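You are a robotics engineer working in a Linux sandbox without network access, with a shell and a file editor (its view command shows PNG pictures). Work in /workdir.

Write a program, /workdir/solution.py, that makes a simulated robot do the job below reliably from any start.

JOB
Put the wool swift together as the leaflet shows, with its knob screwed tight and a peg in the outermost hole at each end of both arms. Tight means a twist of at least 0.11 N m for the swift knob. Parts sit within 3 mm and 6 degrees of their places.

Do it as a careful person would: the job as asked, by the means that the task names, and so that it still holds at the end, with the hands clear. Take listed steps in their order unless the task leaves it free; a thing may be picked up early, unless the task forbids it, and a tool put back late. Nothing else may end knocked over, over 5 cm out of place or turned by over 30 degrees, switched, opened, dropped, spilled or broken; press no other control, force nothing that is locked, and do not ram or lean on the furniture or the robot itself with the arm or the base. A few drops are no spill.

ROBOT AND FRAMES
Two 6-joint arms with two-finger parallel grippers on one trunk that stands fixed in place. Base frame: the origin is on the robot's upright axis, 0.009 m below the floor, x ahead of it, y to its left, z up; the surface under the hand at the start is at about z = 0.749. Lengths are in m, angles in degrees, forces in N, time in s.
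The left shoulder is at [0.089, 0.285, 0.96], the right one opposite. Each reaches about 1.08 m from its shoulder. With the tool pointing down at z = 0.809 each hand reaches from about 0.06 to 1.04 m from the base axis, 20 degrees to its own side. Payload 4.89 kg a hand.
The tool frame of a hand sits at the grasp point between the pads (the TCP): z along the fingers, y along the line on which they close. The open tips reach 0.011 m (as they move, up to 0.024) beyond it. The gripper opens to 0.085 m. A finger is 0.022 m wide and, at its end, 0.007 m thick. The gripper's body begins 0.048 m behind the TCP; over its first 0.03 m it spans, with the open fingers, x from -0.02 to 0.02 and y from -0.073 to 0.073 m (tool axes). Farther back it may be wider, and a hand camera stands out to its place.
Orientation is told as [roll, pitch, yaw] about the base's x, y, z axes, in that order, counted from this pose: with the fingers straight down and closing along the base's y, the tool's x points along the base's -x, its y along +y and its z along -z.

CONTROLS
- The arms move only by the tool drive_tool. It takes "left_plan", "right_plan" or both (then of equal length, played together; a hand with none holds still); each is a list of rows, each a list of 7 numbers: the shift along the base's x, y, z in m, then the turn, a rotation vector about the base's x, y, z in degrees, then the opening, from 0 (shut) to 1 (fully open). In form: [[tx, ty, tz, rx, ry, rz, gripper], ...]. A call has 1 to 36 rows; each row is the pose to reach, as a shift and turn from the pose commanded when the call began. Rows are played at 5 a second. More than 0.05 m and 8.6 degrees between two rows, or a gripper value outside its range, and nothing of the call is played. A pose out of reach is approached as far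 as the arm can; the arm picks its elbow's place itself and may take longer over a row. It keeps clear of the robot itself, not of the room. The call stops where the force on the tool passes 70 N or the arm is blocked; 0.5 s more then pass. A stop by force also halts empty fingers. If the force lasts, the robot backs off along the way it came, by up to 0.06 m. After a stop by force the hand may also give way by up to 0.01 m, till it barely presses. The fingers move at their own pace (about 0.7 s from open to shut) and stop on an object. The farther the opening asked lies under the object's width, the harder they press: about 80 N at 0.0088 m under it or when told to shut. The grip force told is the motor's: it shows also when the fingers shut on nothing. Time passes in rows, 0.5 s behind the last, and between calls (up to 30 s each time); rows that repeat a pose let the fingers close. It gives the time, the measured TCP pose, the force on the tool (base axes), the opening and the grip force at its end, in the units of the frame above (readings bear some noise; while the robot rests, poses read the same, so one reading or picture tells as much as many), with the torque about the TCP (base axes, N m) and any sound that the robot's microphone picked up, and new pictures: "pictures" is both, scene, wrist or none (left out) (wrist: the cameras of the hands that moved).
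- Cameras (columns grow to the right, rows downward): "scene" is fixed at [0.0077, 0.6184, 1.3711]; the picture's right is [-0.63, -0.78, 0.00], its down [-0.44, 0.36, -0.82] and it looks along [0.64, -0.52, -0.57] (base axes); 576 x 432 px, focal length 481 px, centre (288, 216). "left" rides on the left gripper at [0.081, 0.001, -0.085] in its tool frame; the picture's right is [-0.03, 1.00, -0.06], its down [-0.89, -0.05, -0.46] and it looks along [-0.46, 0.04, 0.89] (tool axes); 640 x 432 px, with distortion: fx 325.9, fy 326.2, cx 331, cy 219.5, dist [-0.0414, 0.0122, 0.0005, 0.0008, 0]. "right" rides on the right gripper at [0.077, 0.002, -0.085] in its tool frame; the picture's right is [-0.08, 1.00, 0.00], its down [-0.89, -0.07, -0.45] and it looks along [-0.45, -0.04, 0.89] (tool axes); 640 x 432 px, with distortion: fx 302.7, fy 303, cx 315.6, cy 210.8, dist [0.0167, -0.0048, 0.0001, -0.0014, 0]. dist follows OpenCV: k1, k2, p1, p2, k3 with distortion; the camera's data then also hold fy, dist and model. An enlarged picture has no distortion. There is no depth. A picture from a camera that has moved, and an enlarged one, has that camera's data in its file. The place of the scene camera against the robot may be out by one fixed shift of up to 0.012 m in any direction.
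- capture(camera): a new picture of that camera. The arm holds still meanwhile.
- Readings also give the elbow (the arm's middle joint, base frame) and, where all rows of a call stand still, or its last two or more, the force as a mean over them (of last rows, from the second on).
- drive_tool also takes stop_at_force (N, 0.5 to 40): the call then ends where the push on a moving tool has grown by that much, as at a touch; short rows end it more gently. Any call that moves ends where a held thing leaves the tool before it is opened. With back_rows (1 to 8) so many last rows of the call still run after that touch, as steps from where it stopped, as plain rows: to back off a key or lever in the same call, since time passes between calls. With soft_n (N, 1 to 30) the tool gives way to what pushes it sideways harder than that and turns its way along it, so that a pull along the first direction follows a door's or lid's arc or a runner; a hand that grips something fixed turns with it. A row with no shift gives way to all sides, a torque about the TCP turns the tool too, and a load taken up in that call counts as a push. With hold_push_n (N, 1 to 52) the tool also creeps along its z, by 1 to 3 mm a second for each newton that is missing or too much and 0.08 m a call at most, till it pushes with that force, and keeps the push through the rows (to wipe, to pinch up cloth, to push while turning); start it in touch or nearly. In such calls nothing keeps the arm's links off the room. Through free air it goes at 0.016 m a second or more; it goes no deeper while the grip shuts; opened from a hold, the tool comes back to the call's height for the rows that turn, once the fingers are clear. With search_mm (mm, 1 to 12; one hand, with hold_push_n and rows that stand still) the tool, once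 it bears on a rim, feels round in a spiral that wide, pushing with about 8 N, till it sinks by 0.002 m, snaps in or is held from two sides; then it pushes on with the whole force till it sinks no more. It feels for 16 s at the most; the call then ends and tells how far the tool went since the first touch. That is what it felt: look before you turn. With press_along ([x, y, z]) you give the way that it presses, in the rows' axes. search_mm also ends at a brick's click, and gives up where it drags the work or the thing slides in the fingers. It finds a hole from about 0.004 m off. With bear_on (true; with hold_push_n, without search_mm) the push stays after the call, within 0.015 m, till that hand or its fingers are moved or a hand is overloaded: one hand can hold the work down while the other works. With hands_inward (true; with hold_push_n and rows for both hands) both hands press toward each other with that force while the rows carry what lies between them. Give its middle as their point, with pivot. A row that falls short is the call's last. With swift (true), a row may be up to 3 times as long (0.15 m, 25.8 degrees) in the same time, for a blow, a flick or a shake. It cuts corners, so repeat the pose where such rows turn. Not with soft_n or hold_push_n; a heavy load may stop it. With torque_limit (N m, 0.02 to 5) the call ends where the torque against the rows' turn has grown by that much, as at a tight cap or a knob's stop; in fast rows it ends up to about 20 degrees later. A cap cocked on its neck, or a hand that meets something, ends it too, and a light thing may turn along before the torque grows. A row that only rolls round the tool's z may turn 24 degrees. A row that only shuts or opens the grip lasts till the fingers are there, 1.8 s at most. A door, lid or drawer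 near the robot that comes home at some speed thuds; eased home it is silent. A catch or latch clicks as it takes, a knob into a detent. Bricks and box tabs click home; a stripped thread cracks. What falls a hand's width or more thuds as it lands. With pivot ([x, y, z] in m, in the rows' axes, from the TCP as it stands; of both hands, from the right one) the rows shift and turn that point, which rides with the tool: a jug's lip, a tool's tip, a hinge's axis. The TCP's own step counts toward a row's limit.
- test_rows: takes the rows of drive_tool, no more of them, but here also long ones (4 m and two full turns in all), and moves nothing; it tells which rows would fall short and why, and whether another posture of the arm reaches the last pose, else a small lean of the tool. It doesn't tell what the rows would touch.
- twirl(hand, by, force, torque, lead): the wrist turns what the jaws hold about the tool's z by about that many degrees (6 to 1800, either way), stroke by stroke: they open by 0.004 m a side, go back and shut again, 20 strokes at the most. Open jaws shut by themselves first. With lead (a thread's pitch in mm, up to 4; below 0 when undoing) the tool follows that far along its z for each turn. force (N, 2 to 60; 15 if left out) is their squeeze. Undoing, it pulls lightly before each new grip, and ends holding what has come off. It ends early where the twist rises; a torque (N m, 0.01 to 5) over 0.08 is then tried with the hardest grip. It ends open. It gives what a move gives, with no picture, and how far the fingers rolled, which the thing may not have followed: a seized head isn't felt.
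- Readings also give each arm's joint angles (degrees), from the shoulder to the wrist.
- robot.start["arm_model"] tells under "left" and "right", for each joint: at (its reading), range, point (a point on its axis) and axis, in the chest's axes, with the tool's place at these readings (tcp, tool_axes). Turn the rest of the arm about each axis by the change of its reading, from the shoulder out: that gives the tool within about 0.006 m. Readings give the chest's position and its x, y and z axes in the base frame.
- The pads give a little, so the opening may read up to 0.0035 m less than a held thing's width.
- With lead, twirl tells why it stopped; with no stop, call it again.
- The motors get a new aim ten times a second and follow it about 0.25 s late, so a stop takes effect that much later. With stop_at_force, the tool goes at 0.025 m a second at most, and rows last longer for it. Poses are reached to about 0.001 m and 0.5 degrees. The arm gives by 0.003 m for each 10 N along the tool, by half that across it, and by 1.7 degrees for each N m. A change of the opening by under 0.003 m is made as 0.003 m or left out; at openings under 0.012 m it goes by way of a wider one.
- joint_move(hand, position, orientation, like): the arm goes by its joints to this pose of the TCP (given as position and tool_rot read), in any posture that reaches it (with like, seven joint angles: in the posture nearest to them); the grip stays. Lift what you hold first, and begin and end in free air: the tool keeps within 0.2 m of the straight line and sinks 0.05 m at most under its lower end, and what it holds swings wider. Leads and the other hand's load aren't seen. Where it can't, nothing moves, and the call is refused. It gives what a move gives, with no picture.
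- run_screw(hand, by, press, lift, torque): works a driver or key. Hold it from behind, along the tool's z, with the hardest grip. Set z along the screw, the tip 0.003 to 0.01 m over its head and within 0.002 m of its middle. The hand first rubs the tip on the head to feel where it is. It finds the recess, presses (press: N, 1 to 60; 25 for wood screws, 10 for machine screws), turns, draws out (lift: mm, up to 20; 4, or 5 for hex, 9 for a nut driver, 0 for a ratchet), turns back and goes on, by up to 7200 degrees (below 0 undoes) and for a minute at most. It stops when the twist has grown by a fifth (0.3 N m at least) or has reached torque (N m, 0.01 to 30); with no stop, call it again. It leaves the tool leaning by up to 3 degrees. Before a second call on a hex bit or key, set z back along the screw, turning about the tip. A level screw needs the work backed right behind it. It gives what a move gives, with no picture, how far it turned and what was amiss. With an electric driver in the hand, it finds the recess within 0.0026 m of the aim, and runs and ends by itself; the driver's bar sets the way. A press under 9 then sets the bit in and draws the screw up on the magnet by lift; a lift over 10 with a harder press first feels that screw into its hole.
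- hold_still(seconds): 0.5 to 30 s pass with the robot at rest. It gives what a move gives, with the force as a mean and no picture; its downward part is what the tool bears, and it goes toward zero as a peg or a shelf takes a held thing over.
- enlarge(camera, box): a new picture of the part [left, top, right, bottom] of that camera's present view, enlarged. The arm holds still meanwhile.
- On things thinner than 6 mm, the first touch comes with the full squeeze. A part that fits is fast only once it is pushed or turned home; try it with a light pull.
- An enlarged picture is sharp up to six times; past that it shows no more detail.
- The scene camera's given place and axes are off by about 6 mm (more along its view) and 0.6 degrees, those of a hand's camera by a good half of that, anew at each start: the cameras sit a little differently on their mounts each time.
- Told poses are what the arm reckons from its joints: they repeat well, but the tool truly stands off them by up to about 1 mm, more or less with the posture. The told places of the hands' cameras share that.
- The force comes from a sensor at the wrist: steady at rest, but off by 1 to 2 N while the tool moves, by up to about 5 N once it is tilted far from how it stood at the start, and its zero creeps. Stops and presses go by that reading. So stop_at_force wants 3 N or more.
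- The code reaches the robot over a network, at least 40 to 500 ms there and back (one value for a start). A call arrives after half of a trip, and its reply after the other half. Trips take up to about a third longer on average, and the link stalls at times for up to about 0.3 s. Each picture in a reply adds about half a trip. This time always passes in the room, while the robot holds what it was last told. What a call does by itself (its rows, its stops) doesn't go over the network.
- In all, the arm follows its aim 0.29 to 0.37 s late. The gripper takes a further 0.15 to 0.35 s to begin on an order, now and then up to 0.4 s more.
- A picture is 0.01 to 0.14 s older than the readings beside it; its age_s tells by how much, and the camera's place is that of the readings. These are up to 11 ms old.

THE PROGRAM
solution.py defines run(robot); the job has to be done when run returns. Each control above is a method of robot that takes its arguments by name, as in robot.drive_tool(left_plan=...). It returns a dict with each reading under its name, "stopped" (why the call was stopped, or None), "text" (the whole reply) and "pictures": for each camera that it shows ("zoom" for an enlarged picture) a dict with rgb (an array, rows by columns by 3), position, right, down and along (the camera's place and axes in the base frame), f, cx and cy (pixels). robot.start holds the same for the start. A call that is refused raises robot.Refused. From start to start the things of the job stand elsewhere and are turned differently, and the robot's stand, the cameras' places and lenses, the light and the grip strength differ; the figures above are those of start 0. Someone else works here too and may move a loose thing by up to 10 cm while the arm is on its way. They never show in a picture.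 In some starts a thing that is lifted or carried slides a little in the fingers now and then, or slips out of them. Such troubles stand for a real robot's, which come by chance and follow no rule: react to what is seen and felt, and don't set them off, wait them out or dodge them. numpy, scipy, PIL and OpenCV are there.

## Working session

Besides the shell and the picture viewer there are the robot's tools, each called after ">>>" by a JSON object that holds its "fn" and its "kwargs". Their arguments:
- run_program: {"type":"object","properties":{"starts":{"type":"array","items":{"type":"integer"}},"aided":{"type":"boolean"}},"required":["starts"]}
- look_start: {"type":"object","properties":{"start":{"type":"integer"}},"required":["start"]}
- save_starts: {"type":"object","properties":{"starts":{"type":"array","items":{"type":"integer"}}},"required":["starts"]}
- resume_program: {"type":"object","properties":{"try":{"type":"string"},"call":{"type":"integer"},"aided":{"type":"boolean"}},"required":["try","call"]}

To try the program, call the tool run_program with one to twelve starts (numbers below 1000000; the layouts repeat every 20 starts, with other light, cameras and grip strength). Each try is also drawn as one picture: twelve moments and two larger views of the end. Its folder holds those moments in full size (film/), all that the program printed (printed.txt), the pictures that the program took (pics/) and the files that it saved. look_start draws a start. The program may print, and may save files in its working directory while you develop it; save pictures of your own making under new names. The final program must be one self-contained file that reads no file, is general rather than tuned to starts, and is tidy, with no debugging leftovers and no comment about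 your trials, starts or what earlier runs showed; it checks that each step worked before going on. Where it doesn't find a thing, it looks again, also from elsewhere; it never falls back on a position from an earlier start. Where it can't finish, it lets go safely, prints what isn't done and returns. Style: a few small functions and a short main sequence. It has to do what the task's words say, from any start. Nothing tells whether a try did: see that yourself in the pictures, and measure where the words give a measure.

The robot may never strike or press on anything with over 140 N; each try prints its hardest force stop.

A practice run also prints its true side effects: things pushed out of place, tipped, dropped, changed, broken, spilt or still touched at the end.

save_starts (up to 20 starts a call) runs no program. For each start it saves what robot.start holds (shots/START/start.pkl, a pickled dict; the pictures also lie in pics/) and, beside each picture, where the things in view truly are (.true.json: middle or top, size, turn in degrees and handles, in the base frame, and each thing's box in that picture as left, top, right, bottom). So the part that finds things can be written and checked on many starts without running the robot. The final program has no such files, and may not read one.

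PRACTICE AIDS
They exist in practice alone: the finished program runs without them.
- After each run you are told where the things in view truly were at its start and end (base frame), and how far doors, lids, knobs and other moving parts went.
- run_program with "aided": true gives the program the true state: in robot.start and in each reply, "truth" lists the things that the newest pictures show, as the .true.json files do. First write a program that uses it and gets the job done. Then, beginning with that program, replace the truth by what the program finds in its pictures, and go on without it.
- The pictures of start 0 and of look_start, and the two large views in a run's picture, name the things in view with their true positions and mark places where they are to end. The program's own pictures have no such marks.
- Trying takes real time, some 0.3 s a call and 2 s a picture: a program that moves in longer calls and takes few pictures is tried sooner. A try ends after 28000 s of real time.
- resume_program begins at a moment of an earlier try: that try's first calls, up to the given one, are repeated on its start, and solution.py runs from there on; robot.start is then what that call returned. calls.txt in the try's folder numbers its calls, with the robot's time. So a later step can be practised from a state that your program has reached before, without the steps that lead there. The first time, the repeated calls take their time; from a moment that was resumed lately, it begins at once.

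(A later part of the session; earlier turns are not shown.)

```bash
cd /workdir && wc -l src/*.py && cat src/a_head.py src/b_shapes.py src/c_fit.py
```

```text
   84 src/a_head.py
  141 src/b_shapes.py
  134 src/c_fit.py
  131 src/d_map.py
  192 src/e_hand.py
  203 src/f_bench.py
  160 src/g_handling.py
  178 src/h_job.py
   70 src/z_debug.py
 1293 total
"""Put the wool swift together: feet, spacer, washer, arms, washer, knob and four pegs.

The hand cameras map the table. Each part is measured by fitting its outline to close-ups, where
it lies and again in the fingers, and is then lowered under a force guard. Units: m, degrees, N.
"""
from contextlib import suppress
from dataclasses import dataclass, replace
from functools import partial
from itertools import product

import cv2
import numpy as np
from scipy import ndimage
from scipy.optimize import least_squares
from scipy.spatial import cKDTree
from scipy.spatial.transform import Rotation

MM = 0.001
UP = np.array([0.0, 0.0, 1.0])
FULL_OPENING = 0.085
FINGER_TIP = 0.024      # how far the tips reach beyond the TCP
FINGER_GAP = 0.008      # left between a thing and each opened finger
PITCH = 1.25 * MM       # of the spindle's thread
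TIGHT = 0.25            # N m, well over the twist asked for

# The kit's proportions in mm; the cameras measure its actual scale. Length, width and height:
SIZES = {
    "spindle foot": (260, 44, 20), "cross foot": (260, 44, 20),
    "lower arm": (420, 32, 16), "upper arm": (420, 32, 16), "arm end": (40, 32, 16),
    "spacer": (40, 40, 34), "washer": (32, 32, 5), "knob": (31, 31, 22), "peg": (16.5, 16.5, 95),
    "fallen peg": (110, 13, 14.5), "spindle": (8, 8, 72), "peg block": (200, 50, 23), "washer rest": (110, 44, 8),
}
BORE, TENON, PEG_CIRCLE, WASHER_POST = 4.45, 15, 190, 16
# Round things: their corners (radius, depth) from the top down, and the rims and walls that show.
PROFILES = {
    "spindle": ([(2.9, 0), (4, 1.2), (4, 10)], [0, 1], [1]),
    "spacer": ([(20, 0.9), (20, 33.5)], [0, 1], [0]),
    "washer": ([(16, 0.5), (16, 4.6)], [0, 1], []),
    "knob": ([(13.5, 0), (17, 3.2), (17, 16.2)], [0, 1, 2], []),
    "peg": ([(4, 0), (8.5, 5.1), (8.5, 11.4), (6.5, 16), (6.5, 85.5), (7.4, 88.8), (7.4, 95), (4, 95.01), (4, 109)],
            [0, 1, 6, 8], [1, 3, 5]),
}
FEET, ARMS = ("spindle foot", "cross foot"), ("lower arm", "upper arm")
BARS = FEET + ARMS
STACK = (*FEET, "spacer", "washer", *ARMS, "washer", "knob")


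class Trouble(Exception):
    """A step did not work as it should."""


class Slip(Trouble):
    """A part has left the fingers."""


def wrap(angle, period=360):
    return (angle + period / 2) % period - period / 2


def spin(vector):
    return Rotation.from_rotvec(vector, degrees=True).as_matrix()


def axes(roll, pitch, yaw):
    return Rotation.from_euler("xyz", [roll, pitch, yaw], degrees=True).as_matrix()


def heading(yaw):
    return spin(yaw * UP)[:, 0]


def bearing(vector):
    return np.degrees(np.arctan2(vector[1], vector[0]))


def span(vectors):
    """Level length."""
    return np.hypot(vectors[..., 0], vectors[..., 1])


def box_points(low, high, pitch=6 * MM):
    sides = [np.linspace(a, b, int(np.ceil((b - a) / pitch)) + 1) for a, b in zip(low, high)]
    return np.stack(np.meshgrid(*sides), -1).reshape(-1, 3)


# ---------------------------------------------------------------- shapes

@dataclass(eq=False)
class Thing:
    """A thing with the middle of its top face, its axes and its scale."""
    kind: str
    pos: np.ndarray
    rot: np.ndarray
    scale: float = 1.0

    @property
    def mm(self):
        return self.scale * MM

    @property
    def size(self):
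        return np.array(SIZES[self.kind]) * self.mm

    @property
    def yaw(self):
        return bearing(self.rot[:, 0])

    @property
    def base(self):
        """The middle of its lower end."""
        return self.placed(-(self.size[2] + TENON * self.mm * (self.kind == "peg")) * UP)

    def placed(self, points):
        return self.pos + points @ self.rot.T

    def local(self, points):
        return (points - self.pos) @ self.rot

    def turned(self, angle):
        return replace(self, rot=spin(angle * UP) @ self.rot)

    def raised(self, height):
        return replace(self, pos=self.pos + height * UP)

    def standing_at(self, z):
        return self.raised(z - self.base[2])

    def upright(self):
        return replace(self, rot=spin(self.yaw * UP))

    def beside(self, kind, x=0, z=0):
        """Another thing of the kit, so many mm along and above this one."""
        return replace(self, kind=kind, pos=self.placed(np.array([x, 0, z]) * self.mm))

    def moved_with(self, before, after):
        """The thing as it rides along with another one."""
        return replace(self, pos=after.placed(before.local(self.pos)), rot=after.rot @ before.rot.T @ self.rot)

    def changed(self, by):
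        """The thing shifted (mm) and turned (degrees) in its own axes and scaled (%) by seven numbers."""
        return Thing(self.kind, self.placed(by[:3] * MM), self.rot @ spin(by[3:6]), self.scale + by[6] / 100)

    def distance(self, points):
        """How far the points are from the thing, seen from above."""
        offsets = abs(self.upright().local(points))
        if self.kind in PROFILES:
            return span(offsets) - self.size[0] / 2
        return span(np.maximum(offsets - self.size / 2, 0))

    def bulk(self):
        """Points that fill the thing."""
        points = box_points(self.size * (-0.5, -0.5, -1), self.size * (0.5, 0.5, 0))
        return self.placed(points[span(points) < self.size[0] / 2 + 3 * MM])


def line(a, b, count):
    """An edge as short strokes, each a pair of points."""
    steps = (np.arange(count)[:, None, None] + np.array([[0.5], [0.51]])) / count
    return np.array(a) + steps * np.subtract(b, a)


def ring(radius, z, count=48, lobes=0.0):
    angle = (np.arange(count)[:, None] + np.array([0, 0.01])) * 2 * np.pi / count
    radius = radius * (1 - lobes * np.sin(4 * angle) ** 2)
    return np.stack([radius * np.cos(angle), radius * np.sin(angle), np.full_like(angle, z)], -1)


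def round_shape(kind, eye):
    """The edges of a round thing as seen from the eye, and a test for being inside it."""
    corners, rims, walls = PROFILES[kind]
    radii, depths = np.transpose(corners)
    lobes = 0.095 * (kind == "knob")
    edges = [ring(radii[rim], -depths[rim], lobes=lobes) for rim in rims]
    if kind in ("spacer", "washer"):
        edges.append(ring(BORE + (1.15 if kind == "washer" else 0.85), 0, 24))
    for wall, side in product(walls, (-1, 1)):
        graze = np.degrees(np.arccos(min(1, radii[wall] / span(eye))))
        flank = radii[wall] * heading(bearing(eye) + side * graze)
        count = int(4 * np.sqrt(depths[wall + 1] - depths[wall]))
        edges.append(line(flank - depths[wall] * UP, flank - depths[wall + 1] * UP, count))
    return np.concatenate(edges), lambda p: span(p) < np.interp(-p[..., 2], depths, radii * (1 - lobes), 0, 0)


def as_peg(fallen):
    """A fallen peg, whose x axis points to its head, with the axes of a standing one."""
    top = fallen.placed(np.array([fallen.size[0], 0, -fallen.size[1]]) / 2)
    return Thing("peg", top, fallen.rot @ axes(0, 90, 0), fallen.scale)


def fallen_shape(kind, eye):
    peg = as_peg(Thing(kind, np.zeros(3), np.eye(3), 1 / MM))
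    edges, inside = round_shape("peg", peg.local(eye))
    return peg.placed(edges), lambda p: inside(peg.local(p))


def bar_shape(kind, _eye):
    """The edges of the notched middle of a bar, and a test for being inside it."""
    _, width, height = SIZES[kind]
    half, end = width / 2, 90
    notched, plain = (0, -height) if kind in ("spindle foot", "lower arm") else (-height, 0)
    edges = [] if kind == "spindle foot" else [ring(BORE, max(plain, -height / 2), 40)]
    for y in (-half, half):
        edges += [line((-end, y, plain), (end, y, plain), 48),
                  line((-end, y, notched), (-half, y, notched), 20),
                  line((half, y, notched), (end, y, notched), 20),
                  line((-half, y, -height / 2), (half, y, -height / 2), 12),
                  line((y, -half, notched), (y, half, notched), 16)]

    def inside(p):
        notch = (abs(p[..., 0]) < half) & (abs(p[..., 2] - notched) < height / 2)
        return (abs(p[..., 1]) < half) & (abs(p[..., 2] + height / 2) < height / 2) & ~notch
    return np.concatenate(edges), inside


def end_shape(kind, _eye):
    """The edges round an arm's outermost hole."""
    end, half, _ = np.divide(SIZES[kind], 2)
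    edges = [ring(BORE, 0), line((end, -half, 0), (end, half, 0), 16)]
    edges += [line((-end, y, 0), (end, y, 0), 16) for y in (-half, half)]
    return np.concatenate(edges), lambda p: p[..., 2] < 0


SHAPES = {**dict.fromkeys(PROFILES, round_shape), **dict.fromkeys(BARS, bar_shape),
          "fallen peg": fallen_shape, "arm end": end_shape}

# ---------------------------------------------------------------- measuring in close-ups

class View:
    """A picture without distortion; mount is the camera's error, shared by all of its pictures."""

    def __init__(self, picture, mount):
        self.picture, self.mount = picture, mount
        self.focal = np.array([picture["f"], picture.get("fy", picture["f"])])
        self.centre = np.array([picture["cx"], picture["cy"]])
        self.rgb = picture["rgb"]
        if "dist" in picture:
            lens = np.vstack([np.column_stack([np.diag(self.focal), self.centre]), UP])
            self.rgb = cv2.undistort(self.rgb, lens, np.array(picture["dist"], float))
        self.smooth = cv2.GaussianBlur(self.rgb.astype(np.float32), (0, 0), 1.0)

    def pose(self):
        told = np.column_stack([self.picture[name] for name in ("right", "down", "along")])
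        return self.picture["position"] + told @ self.mount[:3] * MM, told @ spin(self.mount[3:])

    @property
    def eye(self):
        return self.pose()[0]

    def project(self, points):
        eye, rot = self.pose()
        seen = (points - eye) @ rot
        return self.centre + self.focal * seen[..., :2] / np.maximum(seen[..., 2:], MM)

    def shows(self, pixels, margin=4):
        return np.all((pixels > margin) & (pixels < np.array(self.rgb.shape[1::-1]) - margin), -1)

    def pixels_per_mm(self, point):
        return self.focal[0] * MM / np.linalg.norm(point - self.eye)

    def edge_field(self):
        """Thin edges, as vectors at twice the angle of their normals, so that polarity drops out."""
        gx, gy = (cv2.Sobel(self.smooth, -1, *order) / 8 for order in ((1, 0), (0, 1)))
        field = np.dstack([(gx * gx - gy * gy).sum(2), 2 * (gx * gy).sum(2)])
        field = cv2.GaussianBlur(field, (0, 0), 1.0)
        strength = np.sqrt(np.linalg.norm(field, axis=2))
        floor = 5 * np.median(strength) + 1
        return field / (cv2.dilate(strength, np.ones((7, 7))) ** 2 + floor ** 2)[..., None], floor


def sample(image, pixels):
    flat = pixels.reshape(len(pixels), -1, 2).astype(np.float32)
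    values = cv2.remap(image, flat, None, cv2.INTER_LINEAR, borderMode=cv2.BORDER_REPLICATE)
    return values.reshape(*pixels.shape[:-1], -1)


def outline(thing, view):
    """Pixels and normals of the thing's visible edges, and how the pixels follow its seven numbers."""
    eye = thing.local(view.eye) / thing.mm
    strokes, inside = SHAPES[thing.kind](thing.kind, eye)
    rays = strokes[:, 0] + np.geomspace(0.002, 0.5, 20)[:, None, None] * (eye - strokes[:, 0])
    drawn, *nudged = (view.project(other.placed(strokes * other.mm))
                      for other in (thing, *map(thing.changed, 0.01 * np.eye(7))))
    keep = ~inside(rays).any(0) & view.shows(drawn[:, 0])
    along = (drawn[:, 1] - drawn[:, 0])[keep]
    normals = along[:, ::-1] * (1, -1) / (np.linalg.norm(along, axis=1, keepdims=True) + 1e-12)
    return drawn[keep, 0], normals, np.stack(nudged - drawn, -1)[keep, 0] * 100


def search(thing, views, fields, spread):
    """Rough fit: a shrinking swarm of guesses, scored on less and less blurred edges."""
    random = np.random.default_rng(0)
    outlines = [outline(thing, view) for view in views]
    best = np.zeros((1, 7))
    for share in (1, 0.3, 0.15, 0.08, 0.04):
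        guesses = best[random.integers(len(best), size=4000)] + random.normal(size=(4000, 7)) * spread * share
        guesses[:len(best)] = best
        score = -0.004 * ((guesses / np.maximum(spread, 1e-6)) ** 2).sum(1)
        for view, field, (pixels, normals, slopes) in zip(views, fields, outlines):
            if len(pixels):
                blur = max(2.0, 0.15 * share * max(spread[:3].max(), 4) * view.pixels_per_mm(thing.pos))
                doubled = np.column_stack([normals[:, 0] ** 2 - normals[:, 1] ** 2, 2 * normals.prod(1)])
                shifted = pixels + np.tensordot(guesses, slopes, (1, 2))
                found = sample(cv2.GaussianBlur(field, (0, 0), blur), shifted)
                score += (found * doubled).sum(2).mean(1) * blur / 1.5 / len(views)
        best = guesses[np.argsort(-score)[:int(10 + 60 * share)]]
    return best[0]


def nearest_edges(view, pixels, normals, reach, floor):
    """How far along each normal the nearest clear edge lies, in pixels, and how clear it is."""
    steps = np.arange(-int(reach) - 2, int(reach) + 3)
    along = np.arange(-3, 4, 1.5)[:, None] * (normals[:, ::-1] * (1, -1))[:, None, None]
    strips = sample(view.smooth, pixels[:, None, None] + steps[:, None, None] * normals[:, None, None] + along)
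    slope = np.linalg.norm(np.gradient(strips.mean(2), axis=1), axis=2)
    before, here, after = slope[:, :-2], slope[:, 1:-1], slope[:, 2:]
    clear = (here >= before) * (here > after) * here ** 2 / (here ** 2 + floor ** 2)
    best = np.argmax(clear * here ** 0.3 * np.exp(-(steps[1:-1] / reach) ** 2), 1)
    before, here, after, clear = (a[np.arange(len(best)), best] for a in (before, here, after, clear))
    return steps[1:-1][best] + np.clip((after - before) / (4 * here - 2 * before - 2 * after + 1e-6), -1, 1), clear


def fit(thing, views, shift=(0, 0, 0), turn=(0, 0, 0), scale=0):
    """Fit the thing's outline to the views, given how far off it may be (mm, degrees, %).

    Returns the fitted thing and the share of its outline that lies on edges in the worst view.
    """
    spread = np.array([*shift, *turn, scale], float)
    fields, floors = zip(*(view.edge_field() for view in views))
    change = search(thing, views, fields, spread)
    thing, change = thing.changed(change), change / np.maximum(spread, 1e-9)
    for reach_mm in (1.2, 0.9, 0.7, 0.5, 0.5):
        matrix, vector, support = np.eye(7), -change, []
        for view, floor in zip(views, floors):
            pixels, normals, slopes = outline(thing, view)
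            if len(pixels) < 20:
                return thing, 0.0
            reach = max(2.5, reach_mm * view.pixels_per_mm(thing.pos))
            gaps, clear = nearest_edges(view, pixels, normals, reach, floor / 2)
            weights = clear / (1 + (2.5 * gaps / reach) ** 2) ** 2
            rows = np.einsum("nk,nkp->np", normals, slopes) * spread
            matrix = matrix + rows.T * weights @ rows / reach ** 2
            vector = vector + rows.T * weights @ gaps / reach ** 2
            support.append(np.mean((clear > 0.4) & (abs(gaps) < 0.6 * reach)))
        step = np.linalg.solve(matrix, vector)
        thing, change = thing.changed(step * spread), change + step
    return thing, min(support)


def best_fit(views, guesses, **spread):
    return max((fit(guess, views, **spread) for guess in guesses), key=lambda found: found[1])


def measure(views, *guesses, least=0.3, **spread):
    """The thing fitted to the views, which have to show it."""
    thing, support = best_fit(views, guesses, **spread)
    if support < least:
        raise Trouble(f"the {thing.kind} was not seen where it should be")
    return thing
```

```bash
cd /workdir && cat src/d_map.py src/e_hand.py
```

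```text
# ---------------------------------------------------------------- the table from above

CELL = 2 * MM
GRID = np.dstack(np.meshgrid(np.arange(0.28, 1.12, CELL), np.arange(-0.84, 0.84, CELL), 0.0, indexing="ij"))


def table_colours(view, z, step=1):
    """The view laid on the level z, as log colours less the table's own, and a weight for each cell."""
    points = GRID[::step, ::step] + z * UP
    pixels, rays = view.project(points), points - view.eye
    seen = view.shows(pixels, 10)
    colours = np.log(sample(view.rgb, pixels) + np.float32(8))
    central = colours[seen & (span(points - GRID.mean((0, 1))) < 0.45)]
    greenest = central[np.argsort(central[:, 0] - central[:, 1])[:len(central) // 2]]
    return colours - np.median(greenest, 0), seen * (rays[..., 2] / np.linalg.norm(rays, axis=2)) ** 12


def blend(layers, weights):
    return np.einsum("vij...,vij->ij...", layers, weights / (np.sum(weights, 0) + 1e-9))


def table_outline(red, seen):
    green = ndimage.binary_opening(seen & (red < 0.08), iterations=2)
    labels = ndimage.label(green)[0]
    areas = np.bincount(labels[green], minlength=1)
    cells = np.argwhere((areas >= 0.15 * areas.max())[labels])
    return cv2.fillConvexPoly(np.zeros(red.shape), cv2.convexHull(cells[:, ::-1]), 1) > 0


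def parts_level(views):
    """The level at which the views of the things on the table agree best."""
    def disagreement(z):
        colours, weights = map(np.array, zip(*(table_colours(view, z, 3) for view in views)))
        reds, weights = colours[..., 0] - colours[..., 1], (weights > 0.01) * 1.0
        red = blend(reds, weights)
        table = ndimage.binary_erosion(table_outline(red, weights.any(0)), iterations=4)
        return blend(abs(reds - red), weights)[table].mean()
    return min(np.arange(0.72, 0.80, 0.004), key=disagreement)


def colour_layers(mosaic, table):
    """How far each cell has the colours of the kit. What is beyond the table counts as wood."""
    def ramp(values, low, high):
        return np.clip((values - low) / (high - low), 0, 1)
    red, green, blue = np.moveaxis(mosaic, 2, 0)
    wood = ramp((red - blue) / np.clip(ndimage.maximum_filter(red - blue, 9), 0.3, 0.6), 0.35, 0.75)
    dark = ramp(-green, 0.05, 0.8)
    layers = {"wood": np.maximum(wood, ~table), "brown": wood * dark, "white": (1 - wood) * ramp(blue, 0, 0.8),
              "black": (1 - wood) * dark * ramp(red - green, 0, 0.12)}
    return {name: ndimage.gaussian_filter(layer, 0.7) for name, layer in layers.items()}


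def template(kind):
    """How a thing shows from above: weighted groups of points (mm) in the map's layers."""
    half, side, _ = np.divide(SIZES[kind], 2)

    def grid(xs, ys):
        return np.array([(x, y, 0) for x in xs for y in ys])

    def circles(*shares):
        return np.concatenate([ring(share * half, 0, 16)[:, 0] for share in shares])
    if kind == "washer":
        return [("white", circles(0.55, 0.8), 1), ("white", circles(0.06, 1.2, 1.25, 1.3), -1)]
    if kind in ("spacer", "knob"):
        layer = "brown" if kind == "spacer" else "black"
        return [(layer, circles(0.45, 0.75), 1), (layer, circles(1.45), -1)]
    along, across = np.linspace(-0.95, 0.95, 14) * half, np.array([-0.6, 0, 0.6]) * side
    body = [("wood", grid(along, across), 1), ("wood", grid(along, (-side - 6, side + 6)), -0.7),
            ("wood", grid((4 - half, half - 4), across), 0.3), ("wood", grid((-4 - half, half + 4), across), -0.3)]
    return [*body, ("brown", grid(along, across), -0.3 if kind in BARS else 0.3)]


def on_map(layer, places, points, yaw):
    """The layer's values at points that are turned by the yaw and laid round each of the places."""
    cells = ((places - GRID[0, 0]) / CELL)[:, None, 1::-1] + (points @ spin(yaw * UP).T / CELL)[:, 1::-1]
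    return sample(layer, cells)[..., 0]


def outside(things, places, margin):
    """Those of the places that lie neither under nor over one of the things."""
    for thing in things:
        places = places[thing.distance(places) > margin]
    return places


class TableMap:
    """A mosaic of the table top at the height z, in which things are found by colour and outline."""

    def __init__(self, views, z):
        colours, weights = map(np.array, zip(*(table_colours(view, z + 0.015) for view in views)))
        mosaic = blend(colours, weights)
        table = table_outline(mosaic[..., 0] - mosaic[..., 1], weights.any(0))
        self.z, self.layers = z, colour_layers(mosaic, table)
        self.inland = ndimage.distance_transform_edt(ndimage.binary_erosion(table)) * CELL
        smooth = ndimage.gaussian_filter(colours, (0, 1, 1, 0))
        edges = np.linalg.norm(np.hypot(*np.gradient(smooth, axis=(1, 2))), axis=3) > 0.05
        agreed = blend(ndimage.maximum_filter(edges, (1, 9, 9)), (weights > 0) * 1.0) > 0.7
        self.busy = GRID[::2, ::2][((agreed | (self.layers["wood"] > 0.5)) & (self.inland > 0.02))[::2, ::2]]

    def clutter(self, things):
        """Points on walls round whatever else stands on the table, such as the leaflet."""
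        mask = np.zeros(GRID[::2, ::2].shape[:2], bool)
        mask[tuple(np.rint((outside(things, self.busy, 0.03) - GRID[0, 0]) / CELL / 2).astype(int).T[:2])] = True
        mask = ndimage.binary_opening(ndimage.binary_closing(mask, iterations=2), np.ones((8, 8)))
        rim = GRID[::2, ::2][mask & ~ndimage.binary_erosion(mask)]
        return (rim[:, None] + np.arange(self.z, self.z + 0.15, 0.015)[:, None] * UP).reshape(-1, 3)

    def erase(self, thing):
        """Take a thing off the map, so that it is not found twice. A high one shows over a wider area."""
        near = thing.distance(GRID) < 0.002 + 0.3 * max(0, thing.pos[2] - self.z - 0.025)
        for layer in self.layers.values():
            layer[near] = 0

    def find(self, kind, places, scales):
        """The best match for this kind of thing near one of the places, standing on the table."""
        groups, (length, width, height) = template(kind), SIZES[kind]

        def match(yaw, scale):
            scores = sum(weight * on_map(self.layers[layer], places, points * scale * MM, yaw).mean(1)
                         for layer, points, weight in groups)
            return scores.max(), np.argmax(scores), yaw, scale
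        trials = product(range(0, 180, 4 if length > width else 180), scales[:1])
        for reach, turn in ((0.15 * length * MM, 1.0), (0.004, 0.3), (0, 0)):
            self.score, index, yaw, scale = max(match(*trial) for trial in trials)
            thing = Thing(kind, places[index], spin(yaw * UP), scale)
            places = thing.placed(box_points((-reach, -0.004, 0), (reach, 0.004, 0), CELL))
            trials = product(yaw + turn * np.arange(-3, 4), scales)
        self.erase(thing)
        return thing.raised(self.z + height * thing.mm)


# ---------------------------------------------------------------- hands

LENS = np.array([-0.08, 0.0, 0.085])    # roughly, in the tool's axes, whose z is taken to point up
WRIST = 0.242                           # behind the TCP


class Hand:
    """An arm with its gripper and camera, and the thing that it holds."""

    def __init__(self, robot, side):
        self.robot, self.side = robot, side
        self.shoulder = np.add(robot.start["arm_model"][side]["point"][0], robot.start["chest position"])
        self.sign = np.sign(self.shoulder[1])
        self.mount, self.opening, self.shut, self.held = np.zeros(6), FULL_OPENING, False, None
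        self.read(robot.start)
        self.first_tool, self.first_view = self.tool, View(robot.start["pictures"][side], self.mount)

    def read(self, reply):
        pos, rot, self.width, self.force, self.torque = (np.array(reply[f"{self.side}_{name}"]) for name in (
            "position", "tool_rot", "width", "ft_force", "wrist_torque"))
        tool = Thing("tool", pos, axes(*rot))
        self.held, self.tool = self.held and self.held.moved_with(self.tool, tool), tool

    def spare_reach(self, places):
        """How much farther out than these places the tool could go, pointing down."""
        wrist_height = places[..., 2] + WRIST - self.shoulder[2]
        return np.hypot(np.sqrt(0.817 ** 2 - wrist_height ** 2) + 0.1, 0.133) - 0.006 - span(places - self.shoulder)

    def easy_yaw(self, pos):
        """The tool's yaw at this place with the wrist in the middle of its range."""
        out = pos - self.shoulder
        return bearing(out) + self.sign * np.degrees(np.arcsin(0.133 / span(out)))

    def coordinates(self, tool):
        roll, pitch, yaw = Rotation.from_matrix(tool.rot).as_euler("xyz", degrees=True)
        middle = self.easy_yaw(tool.pos)
        return np.array([*tool.pos, roll, pitch, middle + np.clip(wrap(yaw - middle), -174, 174)])

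    def drive(self, rows, **options):
        """Play rows of shifts and turns, and tell whether they were stopped."""
        plan = [[*map(float, row), 0 if self.shut else float(self.opening / FULL_OPENING)] for row in rows]
        reply = self.robot.drive_tool(**{f"{self.side}_plan": plan}, **options)
        self.read(reply)
        if self.held and self.width < 0.7 * self.held.size[1]:
            lost, self.held = self.held, None
            raise Slip(f"the {lost.kind} slipped out of the fingers")
        return bool(reply["stopped"])

    def way_to(self, tool, step):
        """The straight way to a pose, bent inwards where it would lead out of reach."""
        start, end = self.coordinates(self.tool), self.coordinates(tool)
        count = int(max(np.linalg.norm((end - start)[:3]) / step, np.linalg.norm((end - start)[3:]) / 7.5)) + 1
        way = np.linspace(start, end, count + 1)[[*range(count + 1), count]]
        out = (way[1:, :3] - self.shoulder) * (1, 1, 0)
        way[1:, :3] += out * (np.minimum(self.spare_reach(way[1:, :3]), 0) / span(out))[:, None]
        return way

    def sweep(self, tool):
        """Points that the gripper and its load pass on the way to a pose."""
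        points = box_points((-0.1, -0.05, 0), (0.01, 0.05, 0), 0.02)
        if self.held:
            points = np.vstack([points, self.tool.local(self.held.bulk())])
        return np.array([row[:3] + points @ axes(*row[3:]).T for row in self.way_to(tool, 0.02)])

    def go(self, tool, step=0.04, **options):
        way = self.way_to(tool, step)
        per_call = 36 if np.ptp(way[:, 5]) < 160 else 20
        for first in range(0, len(way) - 1, per_call):
            leg = way[first:first + per_call + 1]
            turns = Rotation.from_euler("xyz", leg[:, 3:], degrees=True)
            rows = np.hstack([leg[:, :3] - leg[0, :3], (turns * turns[0].inv()).as_rotvec(degrees=True)])
            if self.drive(rows[1:], **options):
                if "stop_at_force" not in options:
                    raise Trouble(f"the {self.side} hand was blocked")
                return True
        return False

    def feel_to(self, tool, force=5, step=0.003):
        """Move slowly to a pose, and tell whether something was touched on the way."""
        return self.go(tool, step, stop_at_force=force)

    def swing(self, angle, about, step, **options):
        """Turn about an upright axis through a point."""
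        angles = np.linspace(0, angle, int(abs(angle) / step) + 2)[1:]
        pivot = ((about - self.tool.pos) * (1, 1, 0)).tolist()
        return self.drive(np.outer(angles, np.eye(6)[5]), pivot=pivot, **options)

    def aim(self, target, tolerance):
        """Shift the held thing till its lower end is over the point that target() gives.

        The arm lands a little off each time and leaves out very small moves, so each correction goes
        by way of a step aside. Lastly it is told to be where it is, or it may yet jump on the way down.
        """
        for count in range(1, 30):
            miss = (target() - self.held.base) * (1, 1, 0)
            if span(miss) + 0.5 * MM / count < tolerance:
                self.drive([(*(miss / count - miss), 0, 0, 0)])
                return
            self.drive([(*(miss / count + (aside, 0, 0)), 0, 0, 0) for aside in (0.006, 0.006, 0, 0)])

    def shut_on(self, thing):
        """Grip a thing. The pads square it up between them, but leave its pitch as it is."""
        self.shut = True
        self.drive(np.zeros((4, 6)))
        if abs(self.width - thing.size[1]) > 4.5 * MM:
            raise Trouble(f"the fingers did not close on the {thing.kind}")
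        pitch = Rotation.from_matrix(self.tool.rot.T @ thing.rot).as_rotvec(degrees=True) * (0, 1, 0)
        place = self.tool.placed(self.tool.local(thing.pos) * (1, 0, 1))
        self.held = replace(thing, pos=place, rot=self.tool.rot @ spin(pitch))

    def release(self):
        self.shut, self.held = False, None
        self.drive(np.zeros((4, 6)))

    def bringing(self, goal):
        """The tool's pose that brings the held thing to the goal."""
        return self.tool.moved_with(self.held, goal)

    def rise(self, z):
        if self.tool.pos[2] < z - 0.003:
            self.go(self.tool.raised(z - self.tool.pos[2]), 0.025)

    def park(self):
        home = Thing("tool", np.array([0.42, 0.6 * self.sign, 1.08]), np.eye(3))
        if np.linalg.norm(home.pos - self.tool.pos) > 0.02:
            self.rise(1.03)
            self.go(home)

    def look(self, thing):
        """A close-up of a thing."""
        frames = {"spindle": (0, 15), "peg": (50, 35), "fallen peg": (8, 65), **dict.fromkeys(BARS, (8, 50))}
        depth, radius = frames.get(thing.kind, (8, 35))
        point = self.first_tool.placed(self.tool.local(thing.placed(-depth * MM * UP)))
        middle = np.array(self.first_view.rgb.shape[1::-1]) / 2
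        half = middle * np.clip(radius * self.first_view.pixels_per_mm(point) / middle[1], 1 / 6, 1)
        centre = np.clip(self.first_view.project(point), half, 2 * middle - half)
        box = [int(value) for value in (*(centre - half), *(centre + half))]
        return View(self.robot.enlarge(camera=self.side, box=box)["pictures"]["zoom"], self.mount)

    def overview(self):
        """The camera's whole picture, down to where the fingers begin."""
        view = View(self.robot.capture(camera=self.side)["pictures"][self.side], self.mount)
        tips = self.tool.placed(np.array([(-0.012, y, -0.015) for y in (-0.05, 0.05)]))
        view.rgb = view.rgb[:int(view.project(tips)[:, 1].min())]
        return view


def grip_pose(thing):
    """The tool as it holds a thing across its y axis. It leans on a fallen peg, so as to be able to stand it up."""
    tip_height = {"washer": -1, "spacer": 12, "knob": 4.5, "fallen peg": 2.5}.get(thing.kind, 3.5) * MM
    height = -12 * MM if thing.kind == "peg" else FINGER_TIP + tip_height - thing.size[2]
    along, lean = (26, 45) if thing.kind == "fallen peg" else (43 * (thing.kind in BARS), 0)
    return Thing("tool", thing.placed(np.array([along * thing.mm, 0, height])), thing.rot @ axes(0, lean, 0))


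def gripper_bulk(thing):
    """Points that fill the opened gripper round a thing, with the camera and its line of sight."""
    half, tool = thing.size[1] / 2 + FINGER_GAP, grip_pose(thing)
    boxes = [((-0.011, -half - 0.008, -FINGER_TIP), (0.011, half + 0.008, 0.014)),
             ((-0.015, -half - 0.026, 0.02), (0.015, half + 0.026, 0.048)),
             ((-0.02, -0.07, 0.055), (0.02, 0.07, 0.08)), ((-0.11, -0.03, 0.068), (-0.06, 0.03, 0.09))]
    points = tool.placed(np.concatenate([box_points(low, high, 0.011) for low, high in boxes]))
    return np.concatenate([points, np.linspace(thing.pos, tool.placed(LENS), 12)])


def viewpoint(point, rot, distance, side):
    """A tool pose from which the camera sees a point past the fingers, from that far above it."""
    return Thing("tool", point + rot @ (np.array([-0.3, side, 1]) * distance - LENS), rot)


def calibrate(hand, end):
    """Find how the camera sits on the hand from looks at an arm's end, and return that end."""
    views, pixels, values = [], [], np.zeros(9)

    def misses(trial):
        hand.mount[:] = trial[:6]
        hole = end.pos + trial[6:] * MM
        gaps = [(view.project(hole) - pixel) / view.pixels_per_mm(hole) for view, pixel in zip(views, pixels)]
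        return np.concatenate([np.ravel(gaps) / 0.12, trial / (4, 4, 4, 0.4, 0.4, 0.4, 8, 8, 8)])
    for roll, yaw, distance, side in ((0, 0, 0.42, 0), (0, 0, 0.27, 0.6), (-25, 0, 0.29, 0), (0, 85, 0.24, 0),
                                      (0, 0, 0.23, 0), (0, -85, 0.24, 0), (25, 0, 0.29, 0), (0, 0, 0.27, -0.6)):
        guess = replace(end, pos=end.pos + values[6:] * MM)
        hand.go(viewpoint(guess.pos, axes(roll, 0, yaw), distance, side))
        views.append(hand.look(guess))
        pixels.append(views[-1].project(measure(views[-1:], guess, shift=(6, 6, 0), turn=(0, 0, 1), scale=2).pos))
        values = least_squares(misses, values).x
    if abs(misses(values)[:-9]).max() > 10:
        hand.mount[:] = 0
        raise Trouble("the looks at an arm's end did not agree")
    return measure(views, guess, shift=(1, 1, 1), turn=(0, 0, 1), scale=2)
```

```bash
cd /workdir && cat src/f_bench.py src/g_handling.py
```

```text
# ---------------------------------------------------------------- what lies where

class Bench:
    """The hands, the table, the things on it, and the parts that are already in the swift."""

    def __init__(self, robot):
        self.hands = [Hand(robot, "left"), Hand(robot, "right")]
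        self.swift, self.loose, self.mistaken, self.tight = [], [], [], False
        self.level = self.scale = self.map = self.clutter = self.room = self.taken_from = None

    @property
    def spindle(self):
        return self.swift[0].beside("spindle", z=SIZES["spindle"][2])

    def lying(self, *kinds):
        return [thing for thing in self.loose if thing.kind in kinds]

    def forget(self, thing):
        self.loose = [other for other in self.loose if other is not thing]

    def shift_swift(self, before, after, first=0):
        self.swift[first:] = [part.moved_with(before, after) for part in self.swift[first:]]

    def find(self, kind):
        places = self.map.busy
        reach = np.max([hand.spare_reach(places + self.level * UP) for hand in self.hands], 0)
        if not np.any(reach > -0.05):
            raise Trouble(f"no {kind} was seen")
        thing = self.map.find(kind, places[reach > -0.05], [self.scale] if self.scale else np.arange(0.88, 1.14, 0.015))
        return thing.beside(kind, z=WASHER_POST * (kind == "washer"))


def overviews(hands, aside):
    """Pictures of the whole table."""
    views = []
    for hand in hands:
        hand.park()
    for hand in hands:
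        for x, y, pitch in ((0.46, 0.45, 6), (0.46, 0.15, 6), (0.62, 0.15, 0),
                            (0.76, 0.15, -14), (0.76, 0.45, -14), (0.62, 0.45, 0)):
            hand.go(Thing("tool", np.array([x, y * hand.sign + aside, 1.14]), axes(0, pitch, 0)))
            views.append(hand.overview())
        hand.park()
    return views


def take_bearings(bench, views):
    """Calibrate both cameras, which also gives the table's height and the kit's scale."""
    bench.level = parts_level(views) - 0.01
    bench.map = TableMap(views, bench.level)
    ends = [end for kind in ARMS for end in arm_ends(bench.find(kind))]
    seen = []
    for hand in bench.hands:
        seen.append(calibrate(hand, min(ends, key=lambda end: abs(hand.spare_reach(end.pos) - 0.3))))
        hand.park()
    bench.level, bench.scale = np.mean([(end.base[2], end.scale) for end in seen], 0)


def find_parts(bench):
    """Find the parts that are not yet in the swift, and what they stand on. The plainest come first."""
    order = (*ARMS, *FEET, "peg block", "washer", "spacer", "knob")
    for kind in sorted((*STACK[len(bench.swift):], "peg block"), key=order.index):
        bench.loose.append(bench.find(kind))
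        if len(bench.lying("washer")) == 2 and not bench.lying("washer rest"):
            one, other = (washer.pos for washer in bench.lying("washer"))
            rest = Thing("washer rest", (one + other) / 2, spin(bearing(one - other) * UP), bench.scale)
            bench.loose.append(rest.standing_at(bench.level))
            bench.map.erase(rest)
    block = bench.lying("peg block")[0]
    bench.loose += [block.beside("peg", x, SIZES["peg"][2]).turned(30) for x in (-75, -25, 25, 75)]


def follow_arms(bench, views):
    """Find how far the arms on the swift have turned."""
    arms = [part for part in bench.swift if part.kind in ARMS]
    if arms:
        found = TableMap(views, arms[0].base[2]).find("lower arm", arms[0].pos * [(1, 1, 0)], [bench.scale])
        turned = arms[0].turned(wrap(found.yaw - arms[0].yaw, 180 / len(arms)))
        bench.shift_swift(arms[0], turned, STACK.index("lower arm"))


def survey(bench, aside):
    """Map the table anew. The pictures are taken so far aside from their usual places."""
    views = overviews(bench.hands, aside)
    if not bench.scale:
        take_bearings(bench, views)
    bench.map, bench.loose = TableMap(views, bench.level), bench.lying("washer rest")
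    if len(bench.swift) == 1:
        bench.swift.clear()
    follow_arms(bench, views)
    for thing in bench.swift + bench.mistaken:
        bench.map.erase(thing)
    bench.mistaken.clear()
    find_parts(bench)
    bench.clutter = bench.map.clutter(bench.swift + bench.loose)
    bench.room = np.minimum(cKDTree(bench.clutter[:, :2]).query(GRID[..., :2], distance_upper_bound=0.3)[0], 0.3)


def arm_ends(arm):
    return [arm.turned(angle).beside("arm end", PEG_CIRCLE) for angle in (0, 180)]


# ---------------------------------------------------------------- planning

def ways_round(thing):
    """The turns of a thing that make no difference to it and suit the fingers."""
    step = {"spacer": 15, "washer": 15, "knob": 45, "fallen peg": 360}.get(thing.kind, 180)
    return map(thing.turned, range(0, 360, step))


def strain(hand, tool):
    """How awkward a pose is for the arm and its wrist."""
    spare = hand.spare_reach(tool.placed(WRIST * UP) + (0.03 - WRIST) * UP)
    wrist = abs(wrap(tool.yaw - hand.easy_yaw(tool.pos)))
    return max(0, 2 - 200 * spare) ** 2 + max(0, wrist - 155) - spare + wrist / 300


def plan_grip(bench, part, seat=None):
    """The hand, and the ways round, in which a part is best taken and put on its seat."""
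    others = [thing.bulk() for thing in bench.swift + bench.loose if thing is not part]
    obstacles = cKDTree(np.concatenate([bench.clutter, *others]))

    def cost(hand, way):
        gaps = obstacles.query(gripper_bulk(way), distance_upper_bound=0.02)[0]
        return np.sum(np.clip(1 - gaps / 0.02, 0, 1) ** 3) + strain(hand, grip_pose(way))
    plans = [(hand, *(min(ways_round(pose), key=partial(cost, hand)) for pose in (part, seat or part)))
             for hand in bench.hands]
    return min(plans, key=lambda plan: sum(cost(plan[0], way) for way in plan[1:]))


def seats(foot):
    """The place of each part of the stack, given the spindle foot."""
    tops = np.cumsum([SIZES[kind][2] * (kind not in (*FEET, "upper arm")) for kind in STACK])
    turns = {"cross foot": 90, "lower arm": 45, "upper arm": 135}
    return [foot.beside(kind, z=top).turned(turns.get(kind, 0)) for kind, top in zip(STACK, tops)]


def margins(bar):
    """The things that must not lie under or beside this bar of the swift, with the extra room that they need."""
    if bar.kind in ARMS:
        wanted = {"upper arm": 0.005, "washer": 0.035, "knob": 0.035, "peg": 0.018}
    else:
        wanted = dict.fromkeys((*STACK[2:], "washer rest", "peg block"), 0) | {"cross foot": 0.008, "knob": 0.01}
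    return {kind: margin for kind, margin in wanted.items() if kind != bar.kind and bar.kind in BARS}


def lack(room):
    """A cost that rises steeply as the room to spare runs out. Moving a part costs about 1."""
    return np.exp(2 - room / 0.006)


def crowding(room, places, bar):
    """For each place, the lack of room round the bar if it lay there."""
    axis = np.linspace(-0.5, 0.5, 25)[:, None] * (bar.size[0] - bar.size[1] / 2, 0, 0)
    return lack(on_map(room, places, axis, bar.yaw).min(1) - bar.size[1] / 2)


def best_pose(bench, part, hands, cost):
    """The pose of a part on the table that costs least, of those in reach of the hands."""
    places = np.vstack([part.pos, GRID[::4, ::4][bench.map.inland[::4, ::4] > 0.03] + part.pos[2] * UP])
    spare = np.min([hand.spare_reach(places + 0.15 * UP) for hand in hands], 0)
    places, spare, turns = places[spare > 0], spare[spare > 0], np.arange(-90, 90, 5)
    way = span(places - part.pos) + abs(turns[:, None]) / 500
    costs = [cost(places, part.turned(turn)) for turn in turns] + lack(spare - 0.03) + way + (way > 0)
    turn, place = np.unravel_index(np.argmin(costs), costs.shape)
    if costs.min() > 300:
        raise Trouble(f"there is no room for the {part.kind}")
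    return replace(part.turned(turns[turn]), pos=places[place])


def choose_site(bench, foot):
    """A pose for the spindle foot with room for the swift, its holes in reach and few parts in the way."""
    rooms = {thing: thing.distance(GRID) for thing in bench.loose}
    hand = max(bench.hands, key=lambda each: each.spare_reach(bench.lying("peg block")[0].pos))

    def costs(places, pose):
        yield crowding(np.min([rooms[peg] for peg in bench.lying("peg")], 0) - 0.09, places, pose.beside("knob"))
        for bar in seats(pose):
            for thing in bench.lying(*margins(bar)):
                cost = crowding(rooms[thing] - margins(bar)[thing.kind], places, bar)
                yield np.minimum(cost, 1) if thing.kind in (*BARS, "spacer", "knob") else cost
            if bar.kind in FEET:
                yield crowding(np.minimum(bench.room, bench.map.inland + 0.015), places, bar)
            if bar.kind in ARMS:
                yield crowding(bench.room - 0.01, places, bar)
                yield from (lack(hand.spare_reach(places + end.raised(0.11).pos - pose.pos)) for end in arm_ends(bar))
    return best_pose(bench, foot, bench.hands, lambda places, pose: sum(costs(places, pose)))


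def in_the_way(bench, seat):
    return [thing for thing in bench.lying(*margins(seat)) if thing.kind in STACK
            and crowding(thing.distance(GRID) - margins(seat)[thing.kind], seat.pos[None], seat)[0] > 1.5]


def free_place(bench, part, hand, site):
    """The nearest pose for a part that is clear of all things and of the swift that is to stand on the site."""
    rooms = [thing.distance(GRID) - 0.01 for thing in bench.loose + bench.swift if thing is not part]
    rooms += [thing.distance(GRID) - 0.06 for thing in bench.lying("peg")]
    rooms += [bar.distance(GRID) - margins(bar)[part.kind] for bar in seats(site) if part.kind in margins(bar)]
    room = np.min([bench.room - 0.05, bench.map.inland + 0.005, *rooms], 0)
    return best_pose(bench, part, [hand], lambda places, pose: crowding(room, places, pose))


# ---------------------------------------------------------------- handling parts

# Shifts (mm) along and across the fingers and turns (degrees) to try where a part catches.
WIGGLES = [(0, 0, 0), (0.5, 0, 0.7), (-0.5, 0, -0.7), (0, 0.5, 1.4), (0, -0.5, -1.4),
           (1.1, 0, 0), (-1.1, 0, 0), (0, 1.1, 0), (0, -1.1, 0)]


def travel(bench, hand, pose, ray=UP):
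    """Move to where a ray from a pose is high enough to pass over the kit, and if need be over the leaflet."""
    for other in bench.hands:
        if other is not hand:
            other.park()
    hang = np.linalg.norm(hand.tool.pos - hand.held.base) + 0.01 if hand.held else FINGER_TIP
    for top in (max(thing.pos[2] for thing in bench.loose + bench.swift), bench.level + 0.25):
        goal = replace(pose, pos=pose.pos + ray * (top + hang + 0.02 - pose.pos[2]))
        if on_map(bench.room, np.zeros((1, 3)), hand.sweep(goal)[:, ::3].reshape(-1, 3), 0).min() > 0.02:
            break
    hand.rise(goal.pos[2])
    hand.go(goal)


def descend(hand, pose):
    if hand.feel_to(pose, step=0.005):
        raise Trouble(f"the {hand.side} hand met something on its way down")


def side_view(bench, hand, thing, yaw, side):
    near, far = (viewpoint(thing.pos, spin(yaw * UP), distance, 0.3 * side) for distance in (0, 1))
    travel(bench, hand, near, far.pos - near.pos)
    return hand.look(thing)


def side_views(bench, hand, thing, yaw):
    """Two close-ups of a thing, which together also tell its height."""
    return [side_view(bench, hand, thing, yaw, side) for side in (-1, 1)]


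def yaw_doubt(thing):
    """How far a thing may be turned from where it is expected, as far as that shows."""
    return 0, 0, {"knob": 15, "fallen peg": 4}.get(thing.kind, 1.5 * (thing.kind in BARS))


def look_alikes(kind):
    return next(kinds for kinds in (FEET, ARMS, [kind]) if kind in kinds)


def identify(bench, thing, seat=None):
    """Measure a thing that the map shows, and tell it from its twin. None if it is not there."""
    hand, way, _ = plan_grip(bench, thing, seat)
    views = side_views(bench, hand, thing, way.yaw)
    guesses = [replace(thing, kind=kind) for kind in look_alikes(thing.kind)]
    guesses += {"washer": [thing.standing_at(bench.level)], "fallen peg": [thing.turned(180)]}.get(thing.kind, [])
    part, support = best_fit(views, guesses, shift=(5 if thing.kind in STACK else 8, 4, 1), turn=yaw_doubt(thing))
    bench.forget(thing)
    if support < 0.35:
        bench.mistaken += [thing] * (thing.kind in STACK)
        return None
    for twin in bench.lying(part.kind):
        twin.kind = thing.kind
    bench.loose.append(part)
    return part


def locate(bench, kind, seat=None):
    """The loose part of this kind that lies nearest to the swift."""
    def rank(thing):
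        return thing.kind != kind, min((other.distance(thing.pos) for other in bench.swift), default=0)
    for thing in sorted(bench.lying(*look_alikes(kind)), key=rank):
        part = identify(bench, thing, seat)
        if part and part.kind == kind:
            return part
    raise Trouble(f"no {kind} was seen")


def reach_round(bench, hand, part):
    """Bring the open fingers round a part, making sure that it is still there. Returns it as last seen."""
    tool = grip_pose(part)
    hand.opening = part.size[1] + 2 * FINGER_GAP
    travel(bench, hand, tool)
    descend(hand, tool.raised(part.pos[2] + FINGER_TIP + 0.012 - tool.pos[2]))
    part = measure([hand.look(part)], part, shift=(2, 2, 0), turn=yaw_doubt(part))
    descend(hand, grip_pose(part))
    return part


def fetch(bench, part, seat):
    """Take a loose part. Returns the hand that holds it, and the seat turned to suit that hand."""
    hand, way, seat = plan_grip(bench, part, seat)
    hand.shut_on(reach_round(bench, hand, way))
    bench.forget(part)
    bench.taken_from = hand.held = as_peg(hand.held) if part.kind == "fallen peg" else hand.held
    return hand, seat


def check_hold(hand):
    """Measure how the part sits in the fingers. It counts as having slid only if that fits clearly better."""
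    part, views = hand.held, [hand.look(hand.held)]
    firm, support = fit(part, views, (2, 0.5, 1), (0.5, 1.5 * (part.kind not in BARS), 0.3))
    sunk = [part.raised(-depth) for depth in (0, 0.01, 0.02) if depth < part.size[2]]
    slid, rival = best_fit(views, sunk, shift=(7, 0.5, 6), turn=(0.5, 7, 0.3))
    hand.held = (part, firm, slid)[np.argmax([0.3, support, rival - 0.12])]


def poise(hand, entry):
    """Bring the held part, however it sits in the fingers, to a little above the pose in which it enters its place."""
    descend(hand, hand.bringing(entry.raised(0.03)))
    check_hold(hand)
    descend(hand, hand.bringing(entry.raised(0.012)))


def lower(hand, z):
    """Lower the held part till it rests, and tell whether its lower end got down to the height z."""
    gap, before = hand.held.base[2] - z, np.inf
    with suppress(Slip):
        while 2.5 * MM < gap < before - 2 * MM:
            hand.feel_to(hand.tool.raised(-gap - 5 * MM))
            gap, before = hand.held.base[2] - z, gap
    return gap < 5 * MM or not hand.held


def put(bench, hand, seat, z):
    """Lower the held part on to its seat, over or into something that begins at the height z."""
    travel(bench, hand, hand.bringing(seat))
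    for x, y, turn in WIGGLES:
        entry = seat.standing_at(z).changed(np.array([x, y, 0, 0, 0, turn, 0]))
        poise(hand, entry)
        hand.aim(lambda: entry.base, 0.55 * MM)
        if lower(hand, seat.base[2]):
            return
        hand.rise(hand.bringing(entry).pos[2] + 0.03)
    raise Trouble(f"the {seat.kind} did not go down to its place")


def set_down(bench, hand, place):
    """Put the held part on the table, or back on its rest."""
    put(bench, hand, place, place.base[2] + (TENON * place.mm if place.kind == "peg" else 0.003))
    hand.release()
    bench.loose.append(place)


def clear_way(bench, seat, site):
    """Set aside the parts that lie where a bar of the swift has to go."""
    for thing in in_the_way(bench, seat):
        part = identify(bench, thing)
        if not part:
            raise Trouble(f"the {thing.kind} is no longer where it was")
        set_down(bench, *fetch(bench, part, free_place(bench, part, plan_grip(bench, part)[0], site)))


def let_go(bench):
    """Put back what a hand still holds, or failing that lay it down where it is, and open the fingers."""
    for hand in bench.hands:
        if hand.held:
            with suppress(Trouble):
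                set_down(bench, hand, bench.taken_from)
        if hand.held:
            lower(hand, bench.level)
        hand.release()
```

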